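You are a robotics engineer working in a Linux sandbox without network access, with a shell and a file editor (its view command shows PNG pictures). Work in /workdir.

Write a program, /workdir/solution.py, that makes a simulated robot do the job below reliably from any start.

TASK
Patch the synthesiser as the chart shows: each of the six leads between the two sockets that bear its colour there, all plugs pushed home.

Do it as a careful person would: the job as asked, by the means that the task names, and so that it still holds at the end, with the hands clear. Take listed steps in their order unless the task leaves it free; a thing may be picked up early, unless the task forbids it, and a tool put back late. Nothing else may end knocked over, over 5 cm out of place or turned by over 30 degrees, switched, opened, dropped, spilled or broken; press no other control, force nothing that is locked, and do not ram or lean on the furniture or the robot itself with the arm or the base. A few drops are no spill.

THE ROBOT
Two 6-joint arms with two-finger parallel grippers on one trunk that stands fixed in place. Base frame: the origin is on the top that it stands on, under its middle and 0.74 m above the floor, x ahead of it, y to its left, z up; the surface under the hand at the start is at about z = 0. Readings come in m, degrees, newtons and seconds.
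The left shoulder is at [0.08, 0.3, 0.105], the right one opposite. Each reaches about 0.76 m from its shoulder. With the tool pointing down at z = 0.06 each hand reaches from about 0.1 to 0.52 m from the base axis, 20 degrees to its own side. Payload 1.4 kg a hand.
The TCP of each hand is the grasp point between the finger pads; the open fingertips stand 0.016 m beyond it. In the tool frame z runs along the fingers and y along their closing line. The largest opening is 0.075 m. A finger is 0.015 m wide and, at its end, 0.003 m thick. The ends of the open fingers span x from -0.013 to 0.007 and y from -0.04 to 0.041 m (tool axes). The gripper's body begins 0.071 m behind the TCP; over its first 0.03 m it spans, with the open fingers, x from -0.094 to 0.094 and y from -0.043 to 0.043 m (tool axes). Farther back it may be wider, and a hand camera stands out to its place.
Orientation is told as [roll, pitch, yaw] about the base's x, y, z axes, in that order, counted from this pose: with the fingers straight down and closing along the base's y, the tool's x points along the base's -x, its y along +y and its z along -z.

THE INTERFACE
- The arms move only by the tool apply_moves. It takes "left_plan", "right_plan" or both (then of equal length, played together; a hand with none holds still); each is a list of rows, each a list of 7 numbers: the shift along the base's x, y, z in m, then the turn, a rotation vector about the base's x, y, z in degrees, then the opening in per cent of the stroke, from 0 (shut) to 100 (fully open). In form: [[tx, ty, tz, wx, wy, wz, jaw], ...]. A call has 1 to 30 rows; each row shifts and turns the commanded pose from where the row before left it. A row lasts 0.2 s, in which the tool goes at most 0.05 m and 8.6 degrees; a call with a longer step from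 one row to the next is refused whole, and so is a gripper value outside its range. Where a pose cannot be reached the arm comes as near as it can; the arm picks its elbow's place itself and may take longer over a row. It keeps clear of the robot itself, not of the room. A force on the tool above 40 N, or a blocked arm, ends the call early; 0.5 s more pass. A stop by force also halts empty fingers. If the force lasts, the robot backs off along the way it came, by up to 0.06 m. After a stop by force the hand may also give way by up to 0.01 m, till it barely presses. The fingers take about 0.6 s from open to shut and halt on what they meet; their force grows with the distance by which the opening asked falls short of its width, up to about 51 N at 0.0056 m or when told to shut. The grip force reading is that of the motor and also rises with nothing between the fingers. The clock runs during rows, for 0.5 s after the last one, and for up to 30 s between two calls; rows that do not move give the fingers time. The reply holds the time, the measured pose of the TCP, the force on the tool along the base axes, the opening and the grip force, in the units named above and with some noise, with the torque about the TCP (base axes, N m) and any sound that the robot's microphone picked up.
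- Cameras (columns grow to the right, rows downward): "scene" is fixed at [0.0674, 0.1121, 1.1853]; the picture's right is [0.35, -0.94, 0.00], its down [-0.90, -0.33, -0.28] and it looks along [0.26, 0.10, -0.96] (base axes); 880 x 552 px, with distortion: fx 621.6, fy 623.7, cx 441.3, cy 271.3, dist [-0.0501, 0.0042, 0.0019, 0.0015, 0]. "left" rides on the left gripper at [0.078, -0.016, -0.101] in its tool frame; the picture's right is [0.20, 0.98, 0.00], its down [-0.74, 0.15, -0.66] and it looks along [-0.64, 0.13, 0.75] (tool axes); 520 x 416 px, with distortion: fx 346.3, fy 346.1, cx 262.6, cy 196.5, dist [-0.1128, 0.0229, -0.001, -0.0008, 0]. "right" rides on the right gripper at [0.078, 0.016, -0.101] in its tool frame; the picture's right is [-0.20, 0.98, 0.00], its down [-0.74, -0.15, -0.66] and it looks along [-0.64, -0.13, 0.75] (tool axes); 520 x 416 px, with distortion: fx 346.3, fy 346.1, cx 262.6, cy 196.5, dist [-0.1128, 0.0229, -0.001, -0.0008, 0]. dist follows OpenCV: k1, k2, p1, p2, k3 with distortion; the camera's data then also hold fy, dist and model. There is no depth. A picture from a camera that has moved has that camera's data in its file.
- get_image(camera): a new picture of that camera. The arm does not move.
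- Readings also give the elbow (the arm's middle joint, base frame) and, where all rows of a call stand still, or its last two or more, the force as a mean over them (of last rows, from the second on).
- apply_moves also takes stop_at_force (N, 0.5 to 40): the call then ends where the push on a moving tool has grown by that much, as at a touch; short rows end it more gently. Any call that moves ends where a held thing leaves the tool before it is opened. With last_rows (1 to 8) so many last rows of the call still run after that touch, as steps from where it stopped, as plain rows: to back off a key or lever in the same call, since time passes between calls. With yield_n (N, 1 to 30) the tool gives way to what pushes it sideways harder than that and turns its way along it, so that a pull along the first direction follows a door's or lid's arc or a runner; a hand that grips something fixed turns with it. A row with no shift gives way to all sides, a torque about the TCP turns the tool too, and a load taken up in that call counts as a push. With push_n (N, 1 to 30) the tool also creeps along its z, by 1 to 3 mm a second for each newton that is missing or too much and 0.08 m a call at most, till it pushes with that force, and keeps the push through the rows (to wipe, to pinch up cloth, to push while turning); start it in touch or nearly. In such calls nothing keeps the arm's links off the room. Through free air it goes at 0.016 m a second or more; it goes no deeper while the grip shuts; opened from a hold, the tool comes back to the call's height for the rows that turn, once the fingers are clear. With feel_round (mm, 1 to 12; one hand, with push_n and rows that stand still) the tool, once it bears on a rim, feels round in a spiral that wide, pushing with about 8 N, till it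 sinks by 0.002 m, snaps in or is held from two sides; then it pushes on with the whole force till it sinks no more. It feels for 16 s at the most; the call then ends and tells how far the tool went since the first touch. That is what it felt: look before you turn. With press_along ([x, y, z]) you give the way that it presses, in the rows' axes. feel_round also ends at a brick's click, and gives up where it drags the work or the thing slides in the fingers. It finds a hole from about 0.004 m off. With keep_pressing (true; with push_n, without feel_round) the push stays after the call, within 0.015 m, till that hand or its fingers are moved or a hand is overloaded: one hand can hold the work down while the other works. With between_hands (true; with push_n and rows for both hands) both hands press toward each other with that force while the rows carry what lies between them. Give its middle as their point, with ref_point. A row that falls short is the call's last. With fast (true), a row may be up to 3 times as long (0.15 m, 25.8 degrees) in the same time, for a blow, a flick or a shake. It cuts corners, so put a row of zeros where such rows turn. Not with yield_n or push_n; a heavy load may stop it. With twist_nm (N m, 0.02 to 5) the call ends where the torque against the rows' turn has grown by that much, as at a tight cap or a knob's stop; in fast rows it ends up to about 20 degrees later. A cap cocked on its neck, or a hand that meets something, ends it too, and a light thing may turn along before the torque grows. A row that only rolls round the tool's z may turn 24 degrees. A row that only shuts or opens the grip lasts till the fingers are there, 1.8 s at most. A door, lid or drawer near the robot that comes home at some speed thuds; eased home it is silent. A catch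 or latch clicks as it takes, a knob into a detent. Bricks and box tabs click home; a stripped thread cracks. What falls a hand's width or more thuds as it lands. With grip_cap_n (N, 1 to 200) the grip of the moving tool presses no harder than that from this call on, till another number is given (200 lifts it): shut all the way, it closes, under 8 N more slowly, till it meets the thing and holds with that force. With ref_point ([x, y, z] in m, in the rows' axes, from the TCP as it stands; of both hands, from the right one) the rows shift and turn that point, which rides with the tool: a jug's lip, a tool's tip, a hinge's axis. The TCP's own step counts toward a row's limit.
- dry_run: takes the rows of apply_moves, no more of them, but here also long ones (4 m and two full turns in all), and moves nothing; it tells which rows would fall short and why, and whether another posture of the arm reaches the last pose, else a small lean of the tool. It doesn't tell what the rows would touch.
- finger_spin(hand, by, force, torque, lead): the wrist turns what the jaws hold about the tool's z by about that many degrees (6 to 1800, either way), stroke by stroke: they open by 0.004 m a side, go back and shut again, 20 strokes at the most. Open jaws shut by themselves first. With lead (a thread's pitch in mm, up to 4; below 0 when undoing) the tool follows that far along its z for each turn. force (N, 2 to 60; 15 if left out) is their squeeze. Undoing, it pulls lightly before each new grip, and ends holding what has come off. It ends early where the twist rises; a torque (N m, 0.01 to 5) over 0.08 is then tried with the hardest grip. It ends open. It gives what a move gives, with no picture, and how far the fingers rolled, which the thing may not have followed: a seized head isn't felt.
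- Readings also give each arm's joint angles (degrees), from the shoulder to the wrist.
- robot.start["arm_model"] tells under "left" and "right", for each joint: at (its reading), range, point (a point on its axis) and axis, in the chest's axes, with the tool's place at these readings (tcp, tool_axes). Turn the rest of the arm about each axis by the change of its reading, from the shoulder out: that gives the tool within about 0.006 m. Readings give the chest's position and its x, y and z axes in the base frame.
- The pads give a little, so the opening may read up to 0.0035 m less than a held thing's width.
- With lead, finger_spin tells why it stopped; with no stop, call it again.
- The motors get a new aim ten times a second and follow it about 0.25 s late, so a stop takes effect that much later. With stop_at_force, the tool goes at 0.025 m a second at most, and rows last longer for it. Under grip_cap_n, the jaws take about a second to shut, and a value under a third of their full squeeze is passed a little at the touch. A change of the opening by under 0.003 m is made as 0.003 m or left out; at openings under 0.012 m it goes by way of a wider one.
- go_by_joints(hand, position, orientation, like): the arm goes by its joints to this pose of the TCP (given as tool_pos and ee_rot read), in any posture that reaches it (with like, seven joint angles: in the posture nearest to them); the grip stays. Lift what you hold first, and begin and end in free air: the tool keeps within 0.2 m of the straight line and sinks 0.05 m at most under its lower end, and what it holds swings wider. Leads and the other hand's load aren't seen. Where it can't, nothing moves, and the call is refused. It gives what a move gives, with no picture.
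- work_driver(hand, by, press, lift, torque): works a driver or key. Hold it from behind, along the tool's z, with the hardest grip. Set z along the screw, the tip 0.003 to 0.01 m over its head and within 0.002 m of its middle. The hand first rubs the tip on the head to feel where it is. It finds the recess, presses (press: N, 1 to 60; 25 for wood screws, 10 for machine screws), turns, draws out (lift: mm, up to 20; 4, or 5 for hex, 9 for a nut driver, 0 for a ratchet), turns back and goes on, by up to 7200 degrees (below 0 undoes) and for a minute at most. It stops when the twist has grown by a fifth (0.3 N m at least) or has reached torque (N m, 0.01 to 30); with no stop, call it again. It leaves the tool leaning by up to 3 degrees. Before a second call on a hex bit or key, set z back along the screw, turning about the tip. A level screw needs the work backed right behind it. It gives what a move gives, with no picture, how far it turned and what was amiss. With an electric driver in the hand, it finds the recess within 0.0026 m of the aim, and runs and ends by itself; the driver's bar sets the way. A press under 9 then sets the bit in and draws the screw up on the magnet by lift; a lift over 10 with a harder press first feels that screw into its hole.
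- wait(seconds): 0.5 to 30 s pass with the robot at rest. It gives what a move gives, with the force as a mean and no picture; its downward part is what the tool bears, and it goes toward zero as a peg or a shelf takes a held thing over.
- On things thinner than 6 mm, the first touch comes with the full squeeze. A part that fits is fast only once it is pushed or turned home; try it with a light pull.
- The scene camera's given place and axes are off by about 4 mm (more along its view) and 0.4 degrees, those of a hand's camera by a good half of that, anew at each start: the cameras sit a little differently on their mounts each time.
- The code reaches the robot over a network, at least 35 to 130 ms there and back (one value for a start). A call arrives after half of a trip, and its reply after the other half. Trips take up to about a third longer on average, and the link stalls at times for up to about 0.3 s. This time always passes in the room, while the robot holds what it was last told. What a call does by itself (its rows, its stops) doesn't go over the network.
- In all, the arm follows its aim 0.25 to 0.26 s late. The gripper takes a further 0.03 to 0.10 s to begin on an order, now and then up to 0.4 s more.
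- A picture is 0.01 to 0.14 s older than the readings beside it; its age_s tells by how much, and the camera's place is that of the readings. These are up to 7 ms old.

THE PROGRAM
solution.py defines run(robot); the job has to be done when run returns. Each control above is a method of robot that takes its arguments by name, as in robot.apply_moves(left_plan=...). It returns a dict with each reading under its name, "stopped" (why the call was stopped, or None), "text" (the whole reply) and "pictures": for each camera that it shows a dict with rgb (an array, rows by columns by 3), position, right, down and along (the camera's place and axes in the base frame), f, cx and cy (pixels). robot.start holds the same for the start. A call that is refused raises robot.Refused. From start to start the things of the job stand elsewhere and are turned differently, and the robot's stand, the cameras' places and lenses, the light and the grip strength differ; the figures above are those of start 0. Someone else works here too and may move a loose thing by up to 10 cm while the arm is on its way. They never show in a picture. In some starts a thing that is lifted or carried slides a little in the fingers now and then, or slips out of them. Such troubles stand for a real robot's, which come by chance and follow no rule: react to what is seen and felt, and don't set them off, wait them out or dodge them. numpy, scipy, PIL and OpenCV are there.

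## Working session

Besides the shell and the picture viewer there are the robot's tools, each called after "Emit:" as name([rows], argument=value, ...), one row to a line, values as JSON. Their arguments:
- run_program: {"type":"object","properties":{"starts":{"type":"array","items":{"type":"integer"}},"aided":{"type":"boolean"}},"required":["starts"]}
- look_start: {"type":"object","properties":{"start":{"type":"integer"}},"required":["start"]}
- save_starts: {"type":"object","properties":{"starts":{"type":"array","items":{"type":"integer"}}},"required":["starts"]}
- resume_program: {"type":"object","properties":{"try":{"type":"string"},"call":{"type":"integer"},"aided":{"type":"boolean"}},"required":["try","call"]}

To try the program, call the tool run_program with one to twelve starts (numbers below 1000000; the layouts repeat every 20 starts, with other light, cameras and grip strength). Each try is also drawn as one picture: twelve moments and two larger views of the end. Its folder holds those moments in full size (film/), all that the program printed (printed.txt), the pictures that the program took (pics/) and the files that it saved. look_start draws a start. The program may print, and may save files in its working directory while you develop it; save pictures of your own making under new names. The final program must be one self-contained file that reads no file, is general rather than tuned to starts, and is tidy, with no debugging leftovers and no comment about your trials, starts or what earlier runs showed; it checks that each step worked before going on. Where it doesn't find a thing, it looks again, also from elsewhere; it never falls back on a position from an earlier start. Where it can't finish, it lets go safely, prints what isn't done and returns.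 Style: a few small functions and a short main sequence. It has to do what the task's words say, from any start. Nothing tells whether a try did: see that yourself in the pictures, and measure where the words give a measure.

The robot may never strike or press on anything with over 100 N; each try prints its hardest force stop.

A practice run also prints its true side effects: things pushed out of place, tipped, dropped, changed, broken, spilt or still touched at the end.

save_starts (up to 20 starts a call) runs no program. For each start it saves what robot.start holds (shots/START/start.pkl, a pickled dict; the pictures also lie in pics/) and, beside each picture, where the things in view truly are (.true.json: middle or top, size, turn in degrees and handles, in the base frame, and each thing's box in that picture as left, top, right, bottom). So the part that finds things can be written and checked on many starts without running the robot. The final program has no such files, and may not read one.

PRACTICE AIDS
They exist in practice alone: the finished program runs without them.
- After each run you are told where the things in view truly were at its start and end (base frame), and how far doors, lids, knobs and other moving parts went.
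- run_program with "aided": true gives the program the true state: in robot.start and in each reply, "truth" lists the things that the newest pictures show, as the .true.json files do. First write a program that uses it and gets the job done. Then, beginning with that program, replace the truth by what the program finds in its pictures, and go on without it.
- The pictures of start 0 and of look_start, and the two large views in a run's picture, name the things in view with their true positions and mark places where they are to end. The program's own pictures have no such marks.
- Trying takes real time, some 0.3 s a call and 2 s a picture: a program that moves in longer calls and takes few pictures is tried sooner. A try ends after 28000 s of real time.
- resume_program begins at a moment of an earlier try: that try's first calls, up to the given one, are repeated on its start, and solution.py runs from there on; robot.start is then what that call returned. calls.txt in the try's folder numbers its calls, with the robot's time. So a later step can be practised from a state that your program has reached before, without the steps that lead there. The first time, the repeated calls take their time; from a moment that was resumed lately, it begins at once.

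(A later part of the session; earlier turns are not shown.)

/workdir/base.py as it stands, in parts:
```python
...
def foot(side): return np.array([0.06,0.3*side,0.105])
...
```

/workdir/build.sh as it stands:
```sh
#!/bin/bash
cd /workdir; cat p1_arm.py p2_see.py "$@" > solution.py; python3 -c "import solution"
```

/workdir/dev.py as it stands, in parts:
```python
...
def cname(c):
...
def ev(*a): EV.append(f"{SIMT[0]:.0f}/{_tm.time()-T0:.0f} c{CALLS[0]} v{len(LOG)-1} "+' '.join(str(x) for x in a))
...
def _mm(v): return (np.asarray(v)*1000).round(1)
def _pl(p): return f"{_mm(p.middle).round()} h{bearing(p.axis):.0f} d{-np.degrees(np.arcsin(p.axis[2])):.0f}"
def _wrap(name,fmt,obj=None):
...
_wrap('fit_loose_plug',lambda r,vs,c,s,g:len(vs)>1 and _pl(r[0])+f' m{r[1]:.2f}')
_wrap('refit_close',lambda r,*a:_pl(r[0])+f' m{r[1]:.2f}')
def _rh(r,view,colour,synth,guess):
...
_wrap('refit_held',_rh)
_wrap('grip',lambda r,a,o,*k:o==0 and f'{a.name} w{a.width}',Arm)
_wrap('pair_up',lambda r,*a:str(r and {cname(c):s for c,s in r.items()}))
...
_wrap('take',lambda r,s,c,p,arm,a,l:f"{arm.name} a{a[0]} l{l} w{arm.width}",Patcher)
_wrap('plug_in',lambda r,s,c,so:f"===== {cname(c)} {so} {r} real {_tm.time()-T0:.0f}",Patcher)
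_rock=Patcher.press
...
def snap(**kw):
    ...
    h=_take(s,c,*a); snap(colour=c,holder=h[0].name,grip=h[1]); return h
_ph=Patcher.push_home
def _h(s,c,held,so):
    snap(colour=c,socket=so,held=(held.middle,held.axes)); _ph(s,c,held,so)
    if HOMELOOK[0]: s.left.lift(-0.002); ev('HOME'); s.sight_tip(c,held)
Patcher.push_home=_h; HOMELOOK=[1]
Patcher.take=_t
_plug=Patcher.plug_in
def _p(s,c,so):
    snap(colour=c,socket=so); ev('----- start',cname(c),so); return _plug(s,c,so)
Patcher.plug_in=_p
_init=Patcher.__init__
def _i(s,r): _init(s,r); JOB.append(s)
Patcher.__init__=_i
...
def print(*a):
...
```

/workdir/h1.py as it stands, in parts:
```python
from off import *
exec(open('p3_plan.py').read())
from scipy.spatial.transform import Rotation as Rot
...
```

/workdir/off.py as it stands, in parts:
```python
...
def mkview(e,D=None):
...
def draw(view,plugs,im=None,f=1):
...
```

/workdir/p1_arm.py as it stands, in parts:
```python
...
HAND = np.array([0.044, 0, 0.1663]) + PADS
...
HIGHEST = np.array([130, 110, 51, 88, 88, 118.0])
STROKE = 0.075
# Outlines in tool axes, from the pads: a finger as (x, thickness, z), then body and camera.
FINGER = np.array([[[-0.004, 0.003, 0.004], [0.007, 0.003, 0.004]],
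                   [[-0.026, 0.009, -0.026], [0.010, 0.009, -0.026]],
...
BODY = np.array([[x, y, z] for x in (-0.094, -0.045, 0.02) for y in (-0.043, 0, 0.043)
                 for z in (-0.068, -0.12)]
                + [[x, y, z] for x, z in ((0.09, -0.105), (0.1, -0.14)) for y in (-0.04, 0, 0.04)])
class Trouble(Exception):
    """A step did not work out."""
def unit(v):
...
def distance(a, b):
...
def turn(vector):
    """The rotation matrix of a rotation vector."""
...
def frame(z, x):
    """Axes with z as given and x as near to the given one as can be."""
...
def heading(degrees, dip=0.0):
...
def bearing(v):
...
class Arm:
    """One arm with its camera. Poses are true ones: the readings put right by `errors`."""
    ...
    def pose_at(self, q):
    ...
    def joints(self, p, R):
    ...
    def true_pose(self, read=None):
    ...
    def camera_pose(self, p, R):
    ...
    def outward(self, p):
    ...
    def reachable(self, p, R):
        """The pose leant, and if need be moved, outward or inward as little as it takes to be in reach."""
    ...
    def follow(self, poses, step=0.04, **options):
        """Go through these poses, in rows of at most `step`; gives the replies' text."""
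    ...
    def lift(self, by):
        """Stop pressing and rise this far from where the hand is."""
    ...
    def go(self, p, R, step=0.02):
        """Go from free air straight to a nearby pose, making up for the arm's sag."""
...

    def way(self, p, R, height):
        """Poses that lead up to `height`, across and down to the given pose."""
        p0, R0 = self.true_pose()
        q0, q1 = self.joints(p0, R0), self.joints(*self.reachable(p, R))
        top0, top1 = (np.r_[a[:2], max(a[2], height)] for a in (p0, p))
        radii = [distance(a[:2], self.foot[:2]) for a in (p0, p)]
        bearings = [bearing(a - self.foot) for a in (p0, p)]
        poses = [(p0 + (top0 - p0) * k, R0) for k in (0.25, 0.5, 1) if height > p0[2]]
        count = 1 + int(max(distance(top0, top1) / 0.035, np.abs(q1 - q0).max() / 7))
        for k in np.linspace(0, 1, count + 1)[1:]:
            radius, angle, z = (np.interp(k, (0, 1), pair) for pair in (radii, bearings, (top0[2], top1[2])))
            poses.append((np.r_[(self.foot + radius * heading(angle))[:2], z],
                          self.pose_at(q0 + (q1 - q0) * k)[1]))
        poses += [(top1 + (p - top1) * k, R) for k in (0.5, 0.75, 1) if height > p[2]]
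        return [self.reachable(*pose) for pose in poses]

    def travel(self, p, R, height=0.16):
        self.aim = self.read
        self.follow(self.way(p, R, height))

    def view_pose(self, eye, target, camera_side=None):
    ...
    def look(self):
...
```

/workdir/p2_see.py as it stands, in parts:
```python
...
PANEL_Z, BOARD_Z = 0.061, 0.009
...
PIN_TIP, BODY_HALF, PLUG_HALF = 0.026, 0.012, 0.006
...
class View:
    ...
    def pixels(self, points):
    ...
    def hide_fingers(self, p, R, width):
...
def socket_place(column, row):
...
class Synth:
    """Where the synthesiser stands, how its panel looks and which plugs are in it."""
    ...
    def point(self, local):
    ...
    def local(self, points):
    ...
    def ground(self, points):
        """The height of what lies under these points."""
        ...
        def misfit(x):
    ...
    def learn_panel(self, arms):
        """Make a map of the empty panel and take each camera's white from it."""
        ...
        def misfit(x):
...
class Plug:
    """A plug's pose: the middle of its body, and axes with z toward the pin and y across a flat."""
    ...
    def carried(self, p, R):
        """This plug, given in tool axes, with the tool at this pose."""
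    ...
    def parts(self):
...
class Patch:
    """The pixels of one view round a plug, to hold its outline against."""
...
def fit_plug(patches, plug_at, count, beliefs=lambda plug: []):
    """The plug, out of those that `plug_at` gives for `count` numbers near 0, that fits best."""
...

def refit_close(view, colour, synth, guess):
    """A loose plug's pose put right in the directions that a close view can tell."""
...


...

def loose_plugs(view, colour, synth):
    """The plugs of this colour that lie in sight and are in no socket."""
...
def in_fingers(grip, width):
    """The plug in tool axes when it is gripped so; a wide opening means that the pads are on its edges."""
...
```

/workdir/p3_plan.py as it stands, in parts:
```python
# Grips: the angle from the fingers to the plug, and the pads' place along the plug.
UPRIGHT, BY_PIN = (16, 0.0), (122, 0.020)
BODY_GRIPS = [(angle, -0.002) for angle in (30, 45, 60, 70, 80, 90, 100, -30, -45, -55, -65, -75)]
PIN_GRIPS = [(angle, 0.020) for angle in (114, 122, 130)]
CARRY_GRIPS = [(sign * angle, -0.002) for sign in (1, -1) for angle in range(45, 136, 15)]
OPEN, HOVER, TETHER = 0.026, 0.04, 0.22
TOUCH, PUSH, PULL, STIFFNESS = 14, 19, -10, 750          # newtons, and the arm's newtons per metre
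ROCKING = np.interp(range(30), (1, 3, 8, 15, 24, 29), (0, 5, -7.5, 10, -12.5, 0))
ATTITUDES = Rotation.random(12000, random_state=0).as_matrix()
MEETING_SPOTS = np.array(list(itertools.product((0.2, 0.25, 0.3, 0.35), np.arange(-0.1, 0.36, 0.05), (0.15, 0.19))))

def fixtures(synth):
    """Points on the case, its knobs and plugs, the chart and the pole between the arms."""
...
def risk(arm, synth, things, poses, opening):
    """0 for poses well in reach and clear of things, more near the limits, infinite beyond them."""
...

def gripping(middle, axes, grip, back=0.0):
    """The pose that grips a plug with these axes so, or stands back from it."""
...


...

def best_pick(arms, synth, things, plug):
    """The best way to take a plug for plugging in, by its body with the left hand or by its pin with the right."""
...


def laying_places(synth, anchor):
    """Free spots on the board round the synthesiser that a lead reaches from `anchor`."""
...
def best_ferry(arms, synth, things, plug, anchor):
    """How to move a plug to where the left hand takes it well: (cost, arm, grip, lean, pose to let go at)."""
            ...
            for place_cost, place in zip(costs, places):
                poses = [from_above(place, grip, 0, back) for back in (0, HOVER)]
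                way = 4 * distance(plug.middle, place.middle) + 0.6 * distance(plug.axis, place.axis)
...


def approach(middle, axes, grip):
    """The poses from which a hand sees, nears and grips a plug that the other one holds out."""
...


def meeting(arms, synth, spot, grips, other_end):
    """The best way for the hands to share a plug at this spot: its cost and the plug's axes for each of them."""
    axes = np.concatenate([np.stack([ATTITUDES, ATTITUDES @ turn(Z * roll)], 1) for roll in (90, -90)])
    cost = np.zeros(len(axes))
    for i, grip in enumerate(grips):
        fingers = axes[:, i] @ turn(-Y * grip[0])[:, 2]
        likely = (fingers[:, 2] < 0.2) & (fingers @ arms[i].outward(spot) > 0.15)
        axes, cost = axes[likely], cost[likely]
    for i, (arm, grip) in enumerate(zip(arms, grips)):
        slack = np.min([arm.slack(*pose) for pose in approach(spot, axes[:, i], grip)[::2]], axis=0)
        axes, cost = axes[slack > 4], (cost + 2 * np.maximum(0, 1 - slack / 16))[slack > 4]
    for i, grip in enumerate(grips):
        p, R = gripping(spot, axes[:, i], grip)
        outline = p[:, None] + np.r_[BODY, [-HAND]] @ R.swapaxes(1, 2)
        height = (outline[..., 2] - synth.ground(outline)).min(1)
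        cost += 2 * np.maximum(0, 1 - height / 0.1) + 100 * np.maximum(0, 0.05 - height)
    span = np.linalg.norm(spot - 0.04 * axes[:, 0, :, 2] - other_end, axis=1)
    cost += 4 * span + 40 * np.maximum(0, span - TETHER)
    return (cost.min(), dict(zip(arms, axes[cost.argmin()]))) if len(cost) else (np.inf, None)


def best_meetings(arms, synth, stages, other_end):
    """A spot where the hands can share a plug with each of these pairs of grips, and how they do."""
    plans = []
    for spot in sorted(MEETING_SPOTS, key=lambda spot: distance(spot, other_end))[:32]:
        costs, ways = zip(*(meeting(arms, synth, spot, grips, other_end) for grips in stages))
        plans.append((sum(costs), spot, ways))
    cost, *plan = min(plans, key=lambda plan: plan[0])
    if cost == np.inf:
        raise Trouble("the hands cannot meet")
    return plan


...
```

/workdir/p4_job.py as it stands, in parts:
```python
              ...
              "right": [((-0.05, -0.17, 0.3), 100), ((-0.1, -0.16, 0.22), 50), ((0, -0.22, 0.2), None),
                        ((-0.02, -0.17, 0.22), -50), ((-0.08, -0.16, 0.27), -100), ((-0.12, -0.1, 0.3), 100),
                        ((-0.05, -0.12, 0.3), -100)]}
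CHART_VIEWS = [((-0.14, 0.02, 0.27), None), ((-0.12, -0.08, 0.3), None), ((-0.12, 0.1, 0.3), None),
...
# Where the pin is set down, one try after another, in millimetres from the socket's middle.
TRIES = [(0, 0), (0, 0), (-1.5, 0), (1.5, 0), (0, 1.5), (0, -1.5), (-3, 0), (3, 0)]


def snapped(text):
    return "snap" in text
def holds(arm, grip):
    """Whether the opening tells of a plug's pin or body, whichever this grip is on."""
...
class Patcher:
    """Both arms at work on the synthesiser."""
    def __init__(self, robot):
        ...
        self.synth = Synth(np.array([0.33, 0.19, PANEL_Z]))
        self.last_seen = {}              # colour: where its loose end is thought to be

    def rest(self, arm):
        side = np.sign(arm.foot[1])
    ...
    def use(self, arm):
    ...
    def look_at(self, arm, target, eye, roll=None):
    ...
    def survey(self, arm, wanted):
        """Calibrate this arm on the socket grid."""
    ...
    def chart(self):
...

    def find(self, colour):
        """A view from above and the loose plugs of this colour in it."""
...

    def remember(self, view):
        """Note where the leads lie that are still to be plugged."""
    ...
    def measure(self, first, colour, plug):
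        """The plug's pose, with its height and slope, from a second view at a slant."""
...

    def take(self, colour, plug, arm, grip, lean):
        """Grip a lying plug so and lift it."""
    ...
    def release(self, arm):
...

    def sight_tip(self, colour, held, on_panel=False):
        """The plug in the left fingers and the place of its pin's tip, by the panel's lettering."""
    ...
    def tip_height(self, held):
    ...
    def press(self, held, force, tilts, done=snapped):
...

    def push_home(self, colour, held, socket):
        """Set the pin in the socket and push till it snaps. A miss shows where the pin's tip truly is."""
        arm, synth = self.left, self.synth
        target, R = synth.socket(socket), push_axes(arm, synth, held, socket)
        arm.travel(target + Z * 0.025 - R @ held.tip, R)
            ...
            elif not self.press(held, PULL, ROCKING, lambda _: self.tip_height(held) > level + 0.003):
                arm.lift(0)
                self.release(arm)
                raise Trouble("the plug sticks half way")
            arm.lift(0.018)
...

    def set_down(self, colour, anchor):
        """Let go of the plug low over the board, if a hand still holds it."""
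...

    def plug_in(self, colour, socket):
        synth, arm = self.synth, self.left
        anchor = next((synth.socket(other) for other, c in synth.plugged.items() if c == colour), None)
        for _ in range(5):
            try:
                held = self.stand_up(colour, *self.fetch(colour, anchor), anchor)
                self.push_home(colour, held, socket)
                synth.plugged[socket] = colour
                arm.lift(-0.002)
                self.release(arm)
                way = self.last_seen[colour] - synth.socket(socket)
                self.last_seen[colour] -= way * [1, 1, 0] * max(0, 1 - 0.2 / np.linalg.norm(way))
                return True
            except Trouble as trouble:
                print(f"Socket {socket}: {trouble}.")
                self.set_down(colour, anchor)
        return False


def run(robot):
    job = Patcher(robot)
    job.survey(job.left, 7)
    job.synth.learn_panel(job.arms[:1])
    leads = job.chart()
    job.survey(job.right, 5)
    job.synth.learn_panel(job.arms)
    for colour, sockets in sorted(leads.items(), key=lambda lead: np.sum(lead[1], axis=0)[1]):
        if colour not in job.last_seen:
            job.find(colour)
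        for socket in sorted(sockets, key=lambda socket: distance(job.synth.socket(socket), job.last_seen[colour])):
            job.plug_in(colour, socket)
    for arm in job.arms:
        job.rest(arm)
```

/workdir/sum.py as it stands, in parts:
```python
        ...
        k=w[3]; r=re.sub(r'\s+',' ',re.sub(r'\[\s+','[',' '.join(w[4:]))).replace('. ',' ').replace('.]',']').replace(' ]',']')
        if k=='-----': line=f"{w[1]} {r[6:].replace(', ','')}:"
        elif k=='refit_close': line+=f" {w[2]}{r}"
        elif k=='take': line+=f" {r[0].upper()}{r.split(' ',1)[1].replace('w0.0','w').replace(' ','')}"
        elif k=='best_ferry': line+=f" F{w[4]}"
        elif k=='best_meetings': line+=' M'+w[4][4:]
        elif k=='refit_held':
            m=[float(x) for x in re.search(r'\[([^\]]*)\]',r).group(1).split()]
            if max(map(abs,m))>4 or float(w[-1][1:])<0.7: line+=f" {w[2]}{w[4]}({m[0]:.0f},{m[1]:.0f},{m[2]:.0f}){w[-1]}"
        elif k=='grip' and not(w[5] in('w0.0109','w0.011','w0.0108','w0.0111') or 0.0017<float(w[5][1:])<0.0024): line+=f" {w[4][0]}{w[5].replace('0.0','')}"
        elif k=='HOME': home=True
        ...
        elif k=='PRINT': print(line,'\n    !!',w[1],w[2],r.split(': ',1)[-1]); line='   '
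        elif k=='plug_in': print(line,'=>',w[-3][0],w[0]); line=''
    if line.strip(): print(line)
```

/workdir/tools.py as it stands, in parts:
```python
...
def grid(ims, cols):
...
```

View /workdir/tmp/s.png

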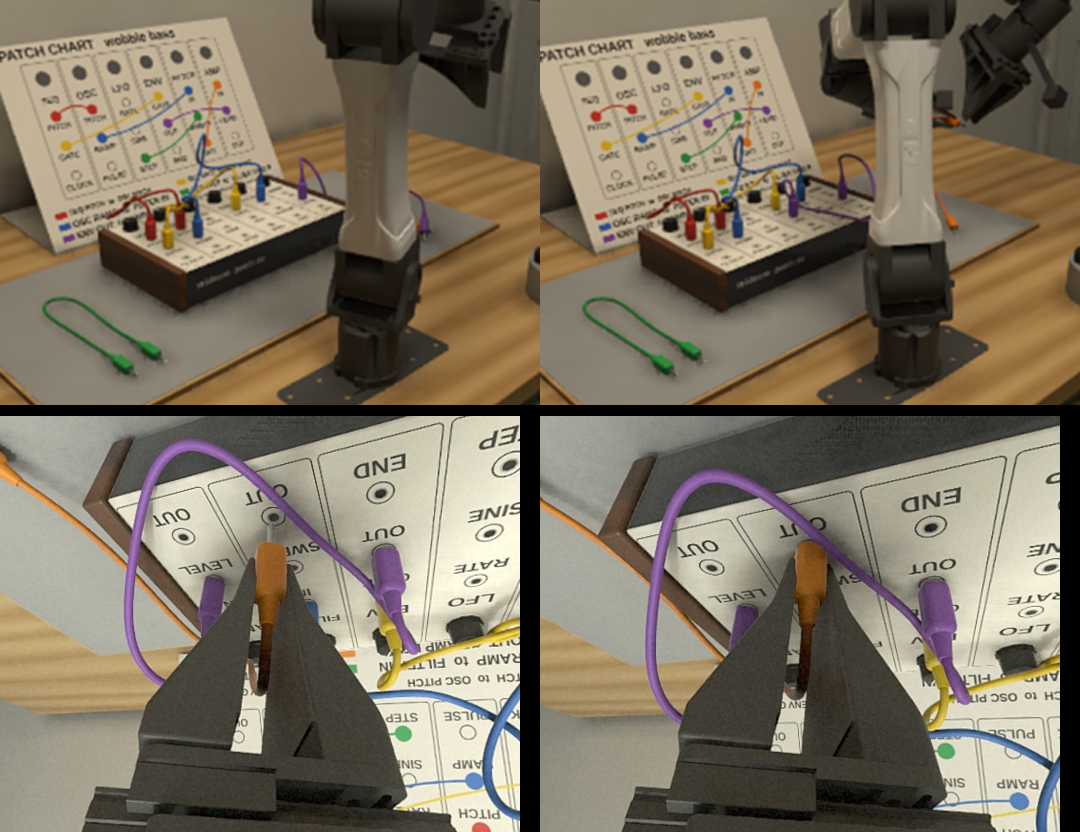

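```bash
cd /workdir; python3 sum.py 037_start0; python3 - <<'E'
from off import *
ims=[]
def full(r,i):
    D=T.devlog(r); return T.label(T.small(draw(mkview(D['log'][i]),[])[:340],0.8),f'{r[4:]} {i}')
def crop(r,idx):
    D=T.devlog(r); out=[]
    for i in idx:
        e=D['log'][i]; v=mkview(e); m,ax=e['plug']; p=Plug(m,ax[:,2],ax[:,1]); f=2.3;h=45
        im=draw(v,[p],f=f); c=(np.clip(v.pixels(m),h,np.subtract(v.size,h))*f).astype(int); H=int(h*f)
        out.append(T.label(im[c[1]-H:c[1]+H,c[0]-H:c[0]+H],i))
        t=min([t for t in e['truth'] if 'plug' in t['name']],key=lambda t:distance(t['centre'],m)); print(i,'fit',m,round(bearing(p.axis)),round(np.degrees(np.arccos(-p.axis[2]))),'true',t['centre'],t['yaw']+90,t['tilt'])
    return out
a=T.grid([full('037_start0',43),full('037_start0',44),full('037_start7',29)],3)
b=T.grid(crop('037_start7',[31,32,40,41])+crop('037_start10',[116,117,125,126])+crop('037_start0',[69,70,73,74]),6)
T.save('s',T.grid([a,b],1)[np.r_[0:a.shape[0],b.shape[0]:2*b.shape[0]]])
E
```

```text
## 037_start0
c46 red (10): v23[421 -97 10] h179 d-1 m0.82 Ra114l0w021 M162....-8.7 push1 H(2.4,1.0,-15) => T 169/163
c84 red (00): Finf 
    !! c123 v44 neither hand can get at the plug.
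    Finf 
    !! c128 v46 neither hand can get at the plug.
    Finf 
    !! c132 v48 neither hand can get at the plug.
    Finf 
    !! c136 v50 neither hand can get at the plug.
    Finf 
    !! c140 v52 neither hand can get at the plug.
    => F 323/265
c174 yellow (01): v68[232 616 16] h-180 d-3 m0.85 La90l0w111 M292 v70r(-0,5,6)m0.80 v72r(-3,4,5)m0.70 v74r(-3,4,5)m0.70 rw 
    !! c211 v74 the right hand did not get hold of the plug.
31 fit [0.3527 0.0519 0.1854] -73 72 true [0.349, 0.046, 0.186] -50.0 74
32 fit [0.3552 0.0516 0.1865] -73 72 true [0.349, 0.046, 0.186] -50.0 74
40 fit [0.3501 0.0501 0.1934] -70 116 true [0.346, 0.052, 0.194] -78.0 123
41 fit [0.348  0.0509 0.1919] -70 116 true [0.346, 0.052, 0.194] -78.0 123
116 fit [0.3458 0.093  0.1901] -73 113 true [0.349, 0.08, 0.188] -75.0 110
117 fit [0.3528 0.0861 0.1866] -73 113 true [0.349, 0.08, 0.188] -75.0 110
125 fit [0.3541 0.0492 0.1921] -63 120 true [0.351, 0.05, 0.192] -22.0 115
126 fit [0.3521 0.0519 0.1937] -63 120 true [0.351, 0.05, 0.192] -22.0 115
69 fit [0.3502 0.3525 0.1535] -160 60 true [0.344, 0.35, 0.152] 179.0 60
70 fit [0.346  0.3546 0.1477] -160 60 true [0.344, 0.35, 0.152] 179.0 60
73 fit [0.3501 0.3523 0.1533] -160 60 true [0.343, 0.35, 0.152] 179.0 60
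74 fit [0.3482 0.3526 0.1469] -160 60 true [0.343, 0.35, 0.152] 179.0 60
```

View /workdir/tmp/s.png

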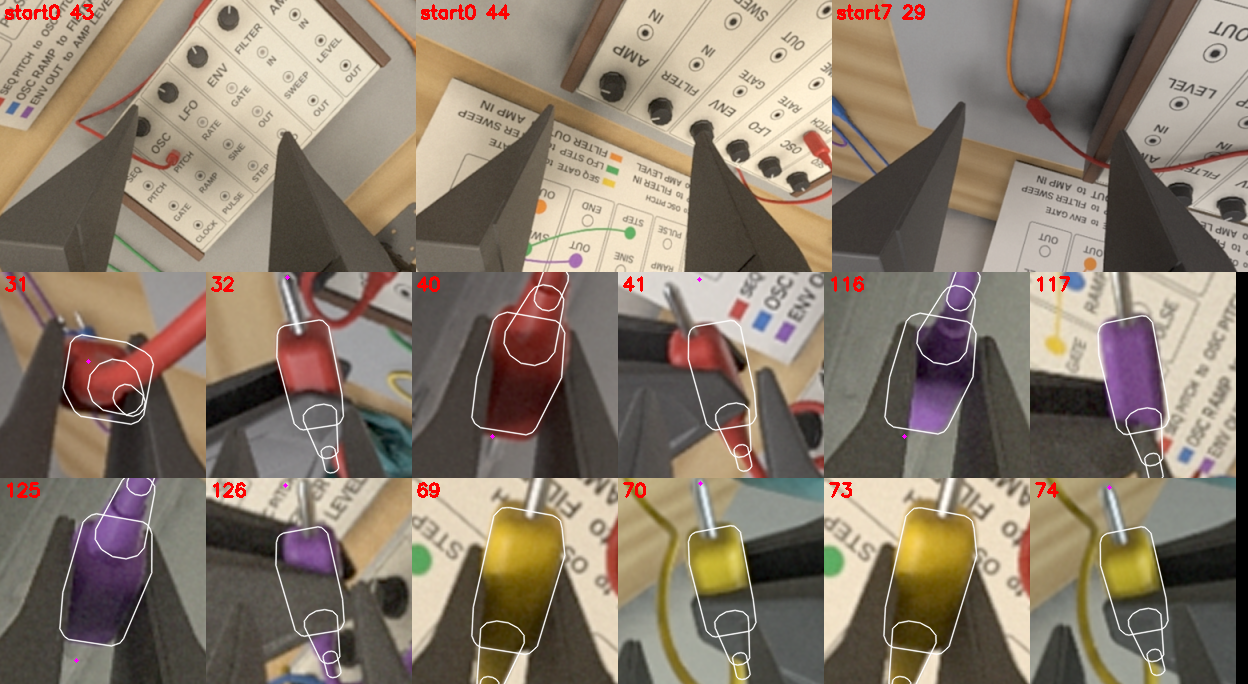

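```bash
cd /workdir
python3 - <<'E'
s=open('p1_arm.py').read()
a=s.index('    def way('); b=s.index('    def travel(')
s=s[:a]+'''    def way(self, p, R, height):
        """Poses that lead up, across and down to the given pose. The pads cross at `height`, the body above the leads."""
        def aloft(p, R):
            return np.r_[p[:2], max(p[2], height, LOOPS_Z - (BODY @ R[2]).min())]

        p0, R0 = self.true_pose()
        q0, q1 = self.joints(p0, R0), self.joints(*self.reachable(p, R))
        top0, top1 = aloft(p0, R0), aloft(p, R)
        radii = [distance(a[:2], self.foot[:2]) for a in (p0, p)]
        bearings = [bearing(a - self.foot) for a in (p0, p)]
        poses = [(p0 + (top0 - p0) * k, R0) for k in (0.25, 0.5, 1) if top0[2] > p0[2] + 0.002]
        count = 1 + int(max(distance(top0, top1) / 0.035, np.abs(q1 - q0).max() / 7))
        for k in np.linspace(0, 1, count + 1)[1:]:
            radius, angle, z = (np.interp(k, (0, 1), pair) for pair in (radii, bearings, (top0[2], top1[2])))
            axes = self.pose_at(q0 + (q1 - q0) * k)[1]
            poses.append((aloft(np.r_[(self.foot + radius * heading(angle))[:2], z], axes), axes))
        poses += [(top1 + (p - top1) * k, R) for k in (0.5, 0.75, 1) if top1[2] > p[2]]
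        return [self.reachable(*pose) for pose in poses]

'''+s[b:]
s=s.replace("STROKE = 0.075\n","STROKE = 0.075\nLOOPS_Z = 0.21                                    # plugged leads stand up to about this height\n")
open('p1_arm.py','w').write(s)

s=open('p2_see.py').read()
a=s.index('def refit_close'); b=s.index('def loose_plugs')
s=s[:a]+'''def refit(views, colour, synth, guess, pivot=None):
    """A plug's pose put right by one close view or two. A held one can only have turned about `pivot`."""
    patches = [Patch(view, colour, synth.colours, guess.middle, 0.034) for view in views]
    shifts = frame(guess.middle - views[0].place, views[0].axes[:, 0]) * 0.002
    turns = 5 * np.column_stack([Z, unit(np.cross(Z, guess.axis))] if pivot is None else [pivot, 0 * Z])

    def varied(x):
        R = turn(turns @ x[3:])
        return Plug(guess.middle + shifts @ x[:3], R @ guess.axis, R @ guess.axes[:, 1])

    if len(views) == 1:
        free, steps = [0, 1, 3], (range(-6, 7, 2), range(-6, 7, 2), [0], range(-6, 7, 3), [0])
    else:
        free, steps = [0, 1, 2, 3, 4], ([0], [0], range(-8, 9), [0], [0])
    start = min(map(np.array, itertools.product(*steps)),
                key=lambda x: np.square(patches[-1].misfit(varied(x), 4)).sum() + 0.001 * x @ x)
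    plug = fit_plug(patches, lambda x: varied(start + x @ np.eye(5)[free]), len(free))
    return plug, max(patch.match(plug) for patch in patches)


'''+s[b:]
open('p2_see.py','w').write(s)

s=open('p3_plan.py').read()
s=s.replace("UPRIGHT, BY_PIN = (16, 0.0), (122, 0.020)","UPRIGHT, BY_PIN = (16, 0.001), (122, 0.021)")
s=s.replace("PIN_GRIPS = [(angle, 0.020)","PIN_GRIPS = [(angle, 0.021)")
s=s.replace("np.arange(-0.1, 0.36, 0.05), (0.15, 0.19))))","np.arange(-0.1, 0.36, 0.05), (0.17, 0.22, 0.27))))")
a=s.index('def gripping'); b=s.index('def best_pick')
s=s[:a]+'''def gripping(middle, axes, grip, back=0.0, swing=0.0):
    """The pose that grips a plug with these axes so, or stands back and swings away from it."""
    R = axes @ turn(-Y * (grip[0] + swing))
    return middle + axes[..., 2] * grip[1] - R[..., 2] * back, R


def from_above(plug, grip, lean=0):
    """The axes of a lying plug for a hand that takes it from above, leaning sideways."""
    return frame(plug.axis, turn(plug.axis * lean) @ Z * np.sign(grip[0]))


def first_look(arm, synth, things, middle, axes, grip):
    """A pose that sees the plug from another side than the grip does, as broadside as may be."""
    plans = []
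    for swing, lean in ((-SWING, 0), (SWING, 0), (0, -30), (0, 30), (-20, 0), (20, 0), (0, 0)):
        pose = gripping(middle, axes @ turn(Z * lean), grip, HOVER, swing)
        sight = unit(middle - arm.camera_pose(*pose)[0])
        plans.append((risk(arm, synth, things, [pose], OPEN) + abs(sight @ axes[:, 2]) - np.hypot(swing, lean) / 15, pose))
    return min(plans, key=lambda plan: plan[0])[1]


def picks(arm, synth, things, plug, grips):
    """The ways to take a lying plug with one of these grips as (cost, grip, lean), best first."""
    found = []
    for grip, lean in itertools.product(grips, (0, -12, 12, -24, 24)):
        poses = [gripping(plug.middle, from_above(plug, grip, lean), grip, back) for back in (0, HOVER)]
        slant = (np.degrees(np.arccos(-poses[0][1][2, 2])) / 50) ** 2
        found.append((risk(arm, synth, things, poses, OPEN) + slant + (lean / 20) ** 2 + 0.2 * (grip[0] < 0), grip, lean))
    return sorted(pick for pick in found if pick[0] < np.inf)


'''+s[b:]
s=s.replace("poses = [from_above(place, grip, 0, back) for back in (0, HOVER)]","poses = [gripping(place.middle, from_above(place, grip), grip, back) for back in (0, HOVER)]")
s=s.replace("OPEN, HOVER, TETHER = 0.026, 0.04, 0.22","OPEN, HOVER, SWING, TETHER = 0.026, 0.04, 32, 0.22")
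a=s.index('def approach'); b=s.index('def best_meetings')
s=s[:a]+'''def meeting(arms, synth, spot, grips, other_end):
    """The best way for the hands to share a plug at this spot: its cost and the plug's axes for each of them."""
    axes = np.concatenate([np.stack([ATTITUDES, ATTITUDES @ turn(Z * roll)], 1) for roll in (90, -90)])
    cost = np.zeros(len(axes))
    for i, grip in enumerate(grips):
        fingers = axes[:, i] @ turn(-Y * grip[0])[:, 2]
        likely = (fingers[:, 2] < 0.2) & (fingers @ arms[i].outward(spot) > 0.15)
        axes, cost = axes[likely], cost[likely]
    stances = [[(0, 0), (HOVER, swing)] if swing else [(0, 0)] for swing in (SWING * (grips[0] == UPRIGHT), -SWING)]
    for i, (arm, grip) in enumerate(zip(arms, grips)):
        slack = np.min([arm.slack(*gripping(spot, axes[:, i], grip, *stance)) for stance in stances[i]], axis=0)
        axes, cost = axes[slack > 4], (cost + 2 * np.maximum(0, 1 - slack / 16))[slack > 4]
    for i, grip in enumerate(grips):
        for stance in stances[i]:
            p, R = gripping(spot, axes[:, i], grip, *stance)
            outline = p[:, None] + np.r_[BODY, [-HAND]] @ R.swapaxes(1, 2)
            cost += 50 * np.maximum(0, headroom(synth, outline) - outline[..., 2]).max(1, initial=0)
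    span = np.linalg.norm(spot - 0.04 * axes[:, 0, :, 2] - other_end, axis=1)
    cost += 4 * span + 40 * np.maximum(0, span - TETHER)
    return (cost.min(), dict(zip(arms, axes[cost.argmin()]))) if len(cost) else (np.inf, None)


def headroom(synth, points):
    """The height to keep at these points so as to stay off the ground and out of the leads' loops."""
    heights = [synth.ground(points) + 0.08]
    for socket in synth.plugged:
        aside = np.linalg.norm((points - synth.socket(socket))[..., :2], axis=-1)
        heights.append(np.interp(aside, (0.09, 0.16), (LOOPS_Z, 0.08)))
    return np.max(heights, axis=0)


'''+s[b:]
s=s.replace("key=lambda spot: distance(spot, other_end))[:32]","key=lambda spot: distance(spot[:2], other_end[:2]))[:48]")
s+='''

def route(synth, sockets, lying):
    """A lead's sockets in the order of work, and the side (1 is left) on which its second plug is to wait.

    That plug needs slack to lie flat on the board, so the first socket has to be near that side."""
    side = np.sign(synth.local(lying)[1])
    if max(socket_place(*socket)[1] * side for socket in sockets) < 0:
        side = -side
    return sorted(sockets, key=lambda socket: -socket_place(*socket)[1] * side), side
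'''
open('p3_plan.py','w').write(s)

s=open('p4_job.py').read()
s=s.replace("TRIES = [(0, 0), (0, 0), (-1.5, 0), (1.5, 0), (0, 1.5), (0, -1.5), (-3, 0), (3, 0)]","TRIES = [(-1, 0), (-1, 0), (-2.5, 0), (0.5, 0), (-1, 1.5), (-1, -1.5), (-4, 0), (2, 0)]")
s=s.replace("""((-0.05, -0.12, 0.3), -100)]}""","""((-0.05, -0.12, 0.3), -100)]}""")
s=s.replace("""((-0.02, -0.17, 0.22), -50), ((-0.08, -0.16, 0.27), -100), ((-0.12, -0.1, 0.3), 100),""","""((-0.1, -0.02, 0.28), None), ((-0.02, -0.17, 0.22), -50), ((-0.08, -0.16, 0.27), -100),
                        ((-0.12, -0.1, 0.3), 100),""")
s=s.replace('''def snapped(text):''','''class OutOfReach(Trouble):
    """A loose plug cannot be found or got at."""


def snapped(text):''')
a=s.index('    def find('); b=s.index('    def remember(')
s=s[:a]+'''    def anchor(self, colour):
        """The socket that already holds a plug of this lead, or None."""
        return next((socket for socket, plugged in self.synth.plugged.items() if plugged == colour), None)

    def tether(self, colour):
        """Where this lead's cable leaves the plug that is in, or None."""
        return self.anchor(colour) and self.synth.socket(self.anchor(colour)) + Z * 0.04

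    def find(self, colour):
        """A view from above and the loose plugs of this colour in it."""
        synth, hint, tether = self.synth, self.last_seen.get(colour), self.tether(colour)
        spots = [np.array([0.43, -0.2, 0]), np.array([0.43, -0.42, 0])]
        spots += [synth.point(np.array([x, y, -PANEL_Z])) for x, y in
                  ((-0.05, 0.27), (-0.08, -0.25), (-0.1, 0), (0.05, 0), (0.08, -0.25), (0.08, 0.27))]
        spots += [np.array([0.25, -0.3, 0]), np.array([0.58, -0.3, 0])]
        spots = [spot for spot in spots if tether is None or distance(spot, tether) < 0.3]
        if hint is not None:
            spots = [hint] + sorted(spots, key=lambda spot: distance(spot, hint))
        for way, spot in itertools.product((1, -1), spots):
            arm = self.left if distance(spot[:2], self.left.foot[:2]) < 0.5 and spot[1] > -0.15 else self.right
            roll = 100 * way * np.sign(arm.joints(*arm.true_pose())[5])
            view = self.look_at(arm, spot, spot * [1, 1, 0] + Z * 0.35, roll)
            self.remember(view)
            plugs = loose_plugs(view, colour, synth)
            if plugs:
                return view, plugs
        raise OutOfReach("no loose plug of this lead was found")

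'''+s[b:]
a=s.index('    def take('); b=s.index('    def sight_tip(')
s=s[:a]+'''    def seize(self, colour, plug, arm, axes, grip, giver=None):
        """Measure the plug from two sides, close by, and grip it. It lies, or `giver` holds it out."""
        synth, further = self.synth, 0.0
        pivot = giver and giver.true_pose()[1][:, 1]
        deeper = 0.0 if grip == UPRIGHT else 0.004 * np.sign(grip[0])
        for _ in range(3):
            views, pose = [], first_look(arm, synth, fixtures(synth), plug.middle, axes, grip)
            for back in (0.02, 0.008):
                arm.go(*pose)
                views.append(arm.look())
                if giver:
                    views[-1].hide_fingers(*giver.true_pose(), giver.width)
                plug, match = refit(views, colour, synth, plug, pivot)
                if match < 0.35:
                    raise Trouble("the plug is not where it should be")
                middle = plug.middle + plug.axis * further + (plug.axis - axes[:, 2]) * grip[1]
                aligned = frame(plug.axis, axes[:, 0])
                if min(arm.slack(*gripping(plug.middle, aligned, grip, way)) for way in (-0.004, 0.02)) > 3:
                    middle, axes = plug.middle + plug.axis * further, aligned
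                pose = gripping(middle, axes, grip, back)
            arm.go(*pose)
            arm.go(*gripping(middle - axes[:, 0] * deeper, axes, grip), 0.008)
            arm.grip(0)
            if holds(arm, grip):
                return
            further += 0.003 * (grip[1] > BODY_HALF and arm.width > 0.005)
            self.withdraw(arm, 0.03)
            arm.grip(OPEN)
        raise Trouble(f"the {arm.name} hand did not get hold of the plug")

    def withdraw(self, arm, by, upward=0.0):
        """Let go and back off along the fingers."""
        arm.grip(0.021)
        p, R = arm.true_pose()
        arm.aim = arm.read
        arm.follow([arm.reachable(p + unit(Z * upward - R[:, 2]) * by * k, R) for k in (0.5, 1)], 0.02)

    def take(self, colour, plug, arm, grip, lean):
        """Grip a lying plug so and lift it."""
        self.use(arm)
        axes, arm.opening = from_above(plug, grip, lean), OPEN
        arm.travel(*first_look(arm, self.synth, fixtures(self.synth), plug.middle, axes, grip))
        self.seize(colour, plug, arm, axes, grip)
        arm.lift(0.025)
        if not holds(arm, grip):
            raise Trouble("the plug slipped out")
        return arm, grip

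    def fetch(self, colour):
        """Pick up a loose plug of this lead, moving it to a better place first if need be."""
        synth, tether = self.synth, self.tether(colour)
        for moves in range(3):
            view, plugs = self.find(colour)
            things = fixtures(synth)
            plugs.sort(key=lambda plug: best_pick(self.arms, synth, things, plug)[0])
            plug = self.measure(view, colour, plugs[0])
            things = np.concatenate([things] + [other.parts()[0] for other in plugs[1:]])
            self.last_seen[colour] = plugs[-1].middle
            cost, *pick = best_pick(self.arms, synth, things, plug)
            ferry_cost, *ferry = (np.inf,) if cost < 3.5 + moves else best_ferry(self.arms, synth, things, plug, tether)
            if ferry_cost == np.inf == cost:
                break
            if ferry_cost == np.inf:
                return self.take(colour, plug, *pick)
            (arm, _), (p, R) = self.take(colour, plug, *ferry[:3]), ferry[3]
            arm.travel(p + Z * 0.02, R)
            arm.go(p, R, 0.008)
            self.withdraw(arm, 0.04, 1)
            self.last_seen[colour] = p
        raise OutOfReach("neither hand can get at the plug")

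    def hand_over(self, colour, giver, taker, spot, axes, grip):
        """Pass the plug at this spot; `axes` and `grip` tell for each hand how it is held."""
        p, R = first_look(taker, self.synth, fixtures(self.synth), spot, axes[taker], grip[taker])
        moves = [(giver, gripping(spot, axes[giver], grip[giver])), (taker, taker.reachable(p - R[:, 2] * 0.04, R))]
        taker.opening = OPEN
        for arm, pose in sorted(moves, key=lambda move: move[0] is self.right):
            arm.travel(*pose)
        if not holds(giver, grip[giver]):
            raise Trouble("the plug slipped out")
        plug = in_fingers(grip[giver], giver.width).carried(*giver.true_pose())
        self.seize(colour, plug, taker, axes[taker], grip[taker], giver)
        self.withdraw(giver, 0.08)

    def stand_up(self, colour, holder, grip):
        """Have the left hand take the plug nearly in line with its fingers while the right one holds the pin."""
        stages = [(grip, BY_PIN), (UPRIGHT, BY_PIN)] if holder is self.left else [(UPRIGHT, grip)]
        other_end = self.tether(colour) if self.anchor(colour) else self.last_seen[colour]
        spot, ways = best_meetings(self.arms, self.synth, stages, other_end)
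        for grips, axes in zip(stages, ways):
            taker = self.right if holder is self.left else self.left
            self.hand_over(colour, holder, taker, spot, axes, dict(zip(self.arms, grips)))
            holder = taker
        self.rest(self.right)

    def lay_tail(self, colour, socket, side):
        """Let the lead hang from the left hand and set its other plug down on this side of the synthesiser."""
        arm, target = self.left, self.synth.socket(socket)
        way = self.synth.axes @ unit([-0.25 - 3 * socket_place(*socket)[0], side, 0])
        spot = (target + way * 0.24) * [1, 1, 0] + Z * 0.2
        arm.travel(spot, frame(-Z, -arm.outward(spot)) @ turn(-Y * UPRIGHT[0]), 0.38)
        self.last_seen[colour] = (target + way * 0.18) * [1, 1, 0]

'''+s[b:]
s=s.replace('''    def push_home(self, colour, held, socket):
        """Set the pin in the socket and push till it snaps. A miss shows where the pin's tip truly is."""
        arm, synth = self.left, self.synth
''','''    def push_home(self, colour, socket):
        """Set the pin in the socket and push till it snaps. A miss shows where the pin's tip truly is."""
        arm, synth, held = self.left, self.synth, in_fingers(UPRIGHT, self.left.width)
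''')
s=s.replace("""                arm.lift(0)
                self.release(arm)
""","""                arm.lift(0)
                self.withdraw(arm, 0.04, 1)
""")
a=s.index('    def set_down(')
s=s[:a]+'''    def plug_in(self, colour, socket):
        """Push the plug in the left hand home and let go of it."""
        arm = self.left
        self.push_home(colour, socket)
        self.synth.plugged[socket] = colour
        arm.lift(-0.002)
        self.grasps[socket] = arm.true_pose()
        self.withdraw(arm, 0.04, 1)

    def unplug(self, socket):
        """Take a plug as it was held when it went in, and pull it out."""
        arm, (p, R) = self.left, self.grasps[socket]
        self.use(arm)
        arm.opening = OPEN
        arm.travel(p + unit(Z - R[:, 2]) * 0.04, R)
        arm.go(p + unit(Z - R[:, 2]) * 0.01, R, 0.008)
        arm.go(p, R, 0.008)
        arm.grip(0)
        if not holds(arm, UPRIGHT):
            raise Trouble("the plug in the socket could not be gripped")
        held, level = in_fingers(UPRIGHT, arm.width), self.synth.socket(socket)[2]
        if not self.press(held, PULL - 4, ROCKING, lambda _: self.tip_height(held) > level + 0.003):
            self.withdraw(arm, 0.04, 1)
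            raise Trouble("the plug sticks in its socket")
        del self.synth.plugged[socket]

    def set_down(self, colour):
        """Let go of the plug low over the board, if a hand still holds it."""
        for arm in self.arms:
            if arm.opening == 0 and arm.width > 0.0012 and arm.true_pose()[0][2] > 0.05:
                self.use(arm)
                spot = min(laying_places(self.synth, self.tether(colour)), key=lambda spot: abs(distance(spot, arm.foot) - 0.3))
                arm.lift(0.02)
                arm.travel(*arm.reachable(spot + Z * 0.025, frame(-Z, -arm.outward(spot))))
                self.last_seen[colour] = spot
            if arm.opening == 0:
                self.withdraw(arm, 0.04, 1)

    def patch(self, colour, sockets):
        """Put both plugs of a lead into their sockets."""
        sockets, side = route(self.synth, sockets, self.last_seen[colour])
        lay_anew = False
        for _ in range(10):
            try:
                if lay_anew:
                    self.unplug(self.anchor(colour))
                else:
                    self.stand_up(colour, *self.fetch(colour))
                if not self.anchor(colour):
                    self.lay_tail(colour, sockets[0], side)
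                self.plug_in(colour, next(socket for socket in sockets if socket not in self.synth.plugged))
                lay_anew = False
            except Trouble as trouble:
                print(f"Lead between sockets {sockets[0]} and {sockets[1]}: {trouble}.")
                lay_anew = isinstance(trouble, OutOfReach) and self.anchor(colour)
                self.set_down(colour)
            if all(socket in self.synth.plugged for socket in sockets):
                return


def run(robot):
    job = Patcher(robot)
    job.survey(job.left, 7)
    job.synth.learn_panel(job.arms[:1])
    leads = job.chart()
    job.survey(job.right, 6)
    job.synth.learn_panel(job.arms)
    for colour, sockets in sorted(leads.items(), key=lambda lead: np.sum(lead[1], axis=0)[1]):
        if colour not in job.last_seen:
            job.find(colour)
        job.patch(colour, sockets)
    for arm in job.arms:
        job.rest(arm)
'''
s=s.replace("""        self.last_seen = {}              # colour: where its loose end is thought to be
""","""        self.last_seen = {}              # colour: where its loose end is thought to be
        self.grasps = {}                 # socket: the pose in which the left hand let go of its plug
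""")
open('p4_job.py','w').write(s)

d=open('dev.py').read()
a=d.index("_wrap('refit_close'"); b=d.index("_wrap('grip'")
d=d[:a]+'''def _rh(r,views,colour,synth,guess,pivot=None):
    v=views[-1]
    for u in views: LOG[u.n].update(plug=(r[0].middle,r[0].axes),colour=colour,open=cv2.imencode('.png',(u.open*255).astype(np.uint8))[1])
    LOG[v.n].update(guess=(guess.middle,guess.axes),pivot=pivot)
    tr=[t for t in v.truth or [] if t['name']==cname(colour)+' plug']
    tr=min(tr,key=lambda t:distance(t['centre'],r[0].middle)) if tr else None
    e=f" err{_mm((r[0].middle+r[0].axis*0.001-tr['centre'])@r[0].axes).round()} T{tr['tilt']}/{tr['yaw']+90:.0f}" if tr else ''
    return f"{v.arm.name[0]}{len(views)}{'L' if pivot is None else 'H'} d{_mm((r[0].middle-guess.middle)@guess.axes)} t{np.degrees(np.arccos(min(1,r[0].axis@guess.axis))):.0f} m{r[1]:.2f} {_pl(r[0])}"+e
_wrap('refit',_rh)
'''+d[b:]
d=d.replace("""_wrap('plug_in',lambda r,s,c,so:f"===== {cname(c)} {so} {r} real {_tm.time()-T0:.0f}",Patcher)""","""_wrap('plug_in',lambda r,s,c,so:f"===== {cname(c)} {so}",Patcher)
_wrap('unplug',lambda r,s,so:f"{so}",Patcher)""")
a=d.index("_ph=Patcher.push_home"); b=d.index("_init=Patcher.__init__")
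d=d[:a]+'''_ph=Patcher.push_home
def _h(s,c,so):
    snap(colour=c,socket=so); _ph(s,c,so)
Patcher.push_home=_h
_fetch=Patcher.fetch
def _p(s,c):
    snap(colour=c); ev('----- start',cname(c)); return _fetch(s,c)
Patcher.fetch=_p
_chart=Patcher.chart
def _c(s): s.leads=_chart(s); return s.leads
Patcher.chart=_c
'''+d[b:]
open('dev.py','w').write(d)

t=open('sum.py').read()
a=t.index("        if k=='-----'"); b=t.index("        elif k=='take'")
t=t[:a]+'''        if k=='-----': line+=f"{w[1]} {r[6:]}:"
        elif k=='refit':
            m=[float(x) for x in re.search(r'\\[([^\\]]*)\\]',r).group(1).split()]; tn,ma=re.search(r' t(\\d+) m(\\S+)',r).groups()
            if w[4][1:]=='2L': line+=f" {w[2]}"+re.search(r'm\\S+ (\\[.*?\\] h\\S+ d\\S+)',r).group(1)
            if max(map(abs,m))>5 or float(ma)<0.6 or int(tn)>12: line+=f" {w[2]}{w[4]}({m[0]:.0f},{m[1]:.0f},{m[2]:.0f})t{tn}m{ma[1:]}"
        elif k=='unplug': line+=' UNPLUG'
'''+t[b:]
a=t.index("        elif k=='refit_held'"); b=t.index("        elif k=='grip'")
t=t[:a]+t[b:]
t=t.replace("not(w[5] in('w0.0109','w0.011','w0.0108','w0.0111') or 0.0017","not(0.0105<float(w[5][1:])<0.0115 or 0.0015")
t=t.replace("print(line,'=>',w[-3][0],w[0])","print(line,'=>',r[-6:].replace(', ',''),w[0])")
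t=t.replace("""line+=f" {r[0].upper()}{r.split(' ',1)[1].replace('w0.0','w').replace(' ','')}\"""","""line+=f" {r[0].upper()}{w[5]}{w[6] if w[6]!='l0' else ''}\"""")
open('sum.py','w').write(t)
E
./build.sh p3_plan.py p4_job.py dev.py; cat > t21.py <<'E'
import pickle,time,numpy as np
import solution as S
from solution import *
print_=S._print
for run,call in (('037_start0',84),('037_start10',691),('037_start7',447)):
  D=pickle.load(open(f'runs/{run}/state.pkl','rb')); St=pickle.loads(D['state'][call])
  arms=[Arm.__new__(Arm),Arm.__new__(Arm)]
  for a,d in zip(arms,St['arms']): a.__dict__.update(d)
  s=Synth(None); s.__dict__.update(St['synth']); th=fixtures(s); print_(s.origin,len(s.plugged))
  for oe,al in ((s.socket((0,0))+Z*.04,70),(s.socket((0,1))+Z*.04,-65),(s.socket((2,2))+Z*.04,90),(s.socket((5,1))+Z*.04,-65),(s.point(np.array([-.12,.25,-.05])),90)):
    stages=[((al,-.002),BY_PIN),(UPRIGHT,BY_PIN)]
    t=time.time(); r=best_meetings(arms,s,stages,oe); t=time.time()-t
    cs=[meeting(arms,s,r[0],g,oe)[0] for g in stages]
    low=[[round(float((gripping(r[0],w[a],g)[0][2]+(BODY@gripping(r[0],w[a],g)[1][2]).min())),2) for a,g in zip(arms,gs)] for w,gs in zip(r[1],stages)]
    print_(oe.round(2),al,r[0],'span',[round(distance(r[0]-0.04*w[arms[0]][:,2],oe),2) for w in r[1]],np.round(cs,1),low,round(t,1))
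E
python3 t21.py
```

```text
[0.3471 0.2867 0.061 ] 1
[0.38 0.4  0.1 ] 70 [0.3  0.25 0.22] span [0.2, 0.22] [0.8 1.3] [[0.26, 0.11], [0.22, 0.09]] 1.9
[0.35 0.4  0.1 ] -65 [0.3  0.25 0.22] span [0.19, 0.21] [0.8 1.2] [[0.25, 0.18], [0.22, 0.09]] 1.6
[0.31 0.31 0.1 ] 90 [0.3  0.2  0.22] span [0.16, 0.18] [0.6 0.7] [[0.25, 0.18], [0.25, 0.09]] 1.6
[0.35 0.17 0.1 ] -65 [0.35 0.15 0.17] span [0.07, 0.09] [0.3 0.5] [[0.18, 0.17], [0.18, 0.1]] 1.6
[0.23 0.54 0.01] 90 [0.3  0.35 0.17] span [0.27, 0.23] [3.2 7.3] [[0.2, 0.09], [0.09, 0.11]] 1.6
[0.3422 0.2414 0.061 ] 10
[0.37 0.36 0.1 ] 70 [0.25 0.2  0.22] span [0.23, 0.23] [1.3 2.6] [[0.21, 0.12], [0.2, 0.15]] 1.7
[0.34 0.36 0.1 ] -65 [0.25 0.2  0.22] span [0.21, 0.21] [1.1 2.3] [[0.23, 0.2], [0.2, 0.15]] 1.7
[0.31 0.26 0.1 ] 90 [0.35 0.15 0.27] span [0.23, 0.22] [1.2 0.9] [[0.28, 0.18], [0.28, 0.17]] 1.8
[0.35 0.13 0.1 ] -65 [0.35 0.05 0.22] span [0.12, 0.16] [0.5 0.6] [[0.22, 0.23], [0.24, 0.12]] 1.9
[0.21 0.49 0.01] 90 [0.25 0.2  0.22] span [0.35, 0.35] [6.8 7.9] [[0.25, 0.19], [0.2, 0.15]] 2.0
[0.3503 0.0937 0.061 ] 7
[0.38 0.21 0.1 ] 70 [0.25 0.15 0.22] span [0.17, 0.2] [0.7 1.9] [[0.23, 0.19], [0.21, 0.13]] 2.1
[0.35 0.21 0.1 ] -65 [0.25 0.1  0.22] span [0.17, 0.18] [0.7 0.9] [[0.18, 0.21], [0.23, 0.15]] 1.8
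[0.31 0.12 0.1 ] 90 [0.25 0.1  0.22] span [0.12, 0.15] [0.5 0.7] [[0.25, 0.21], [0.23, 0.15]] 2.0
[ 0.35 -0.02  0.1 ] -65 [0.35 0.   0.22] span [0.13, 0.15] [0.5 0.6] [[0.22, 0.23], [0.22, 0.16]] 1.9
[0.22 0.34 0.01] 90 [0.25 0.2  0.17] span [0.23, 0.22] [1.2 4.7] [[0.19, 0.13], [0.18, 0.09]] 1.7
```

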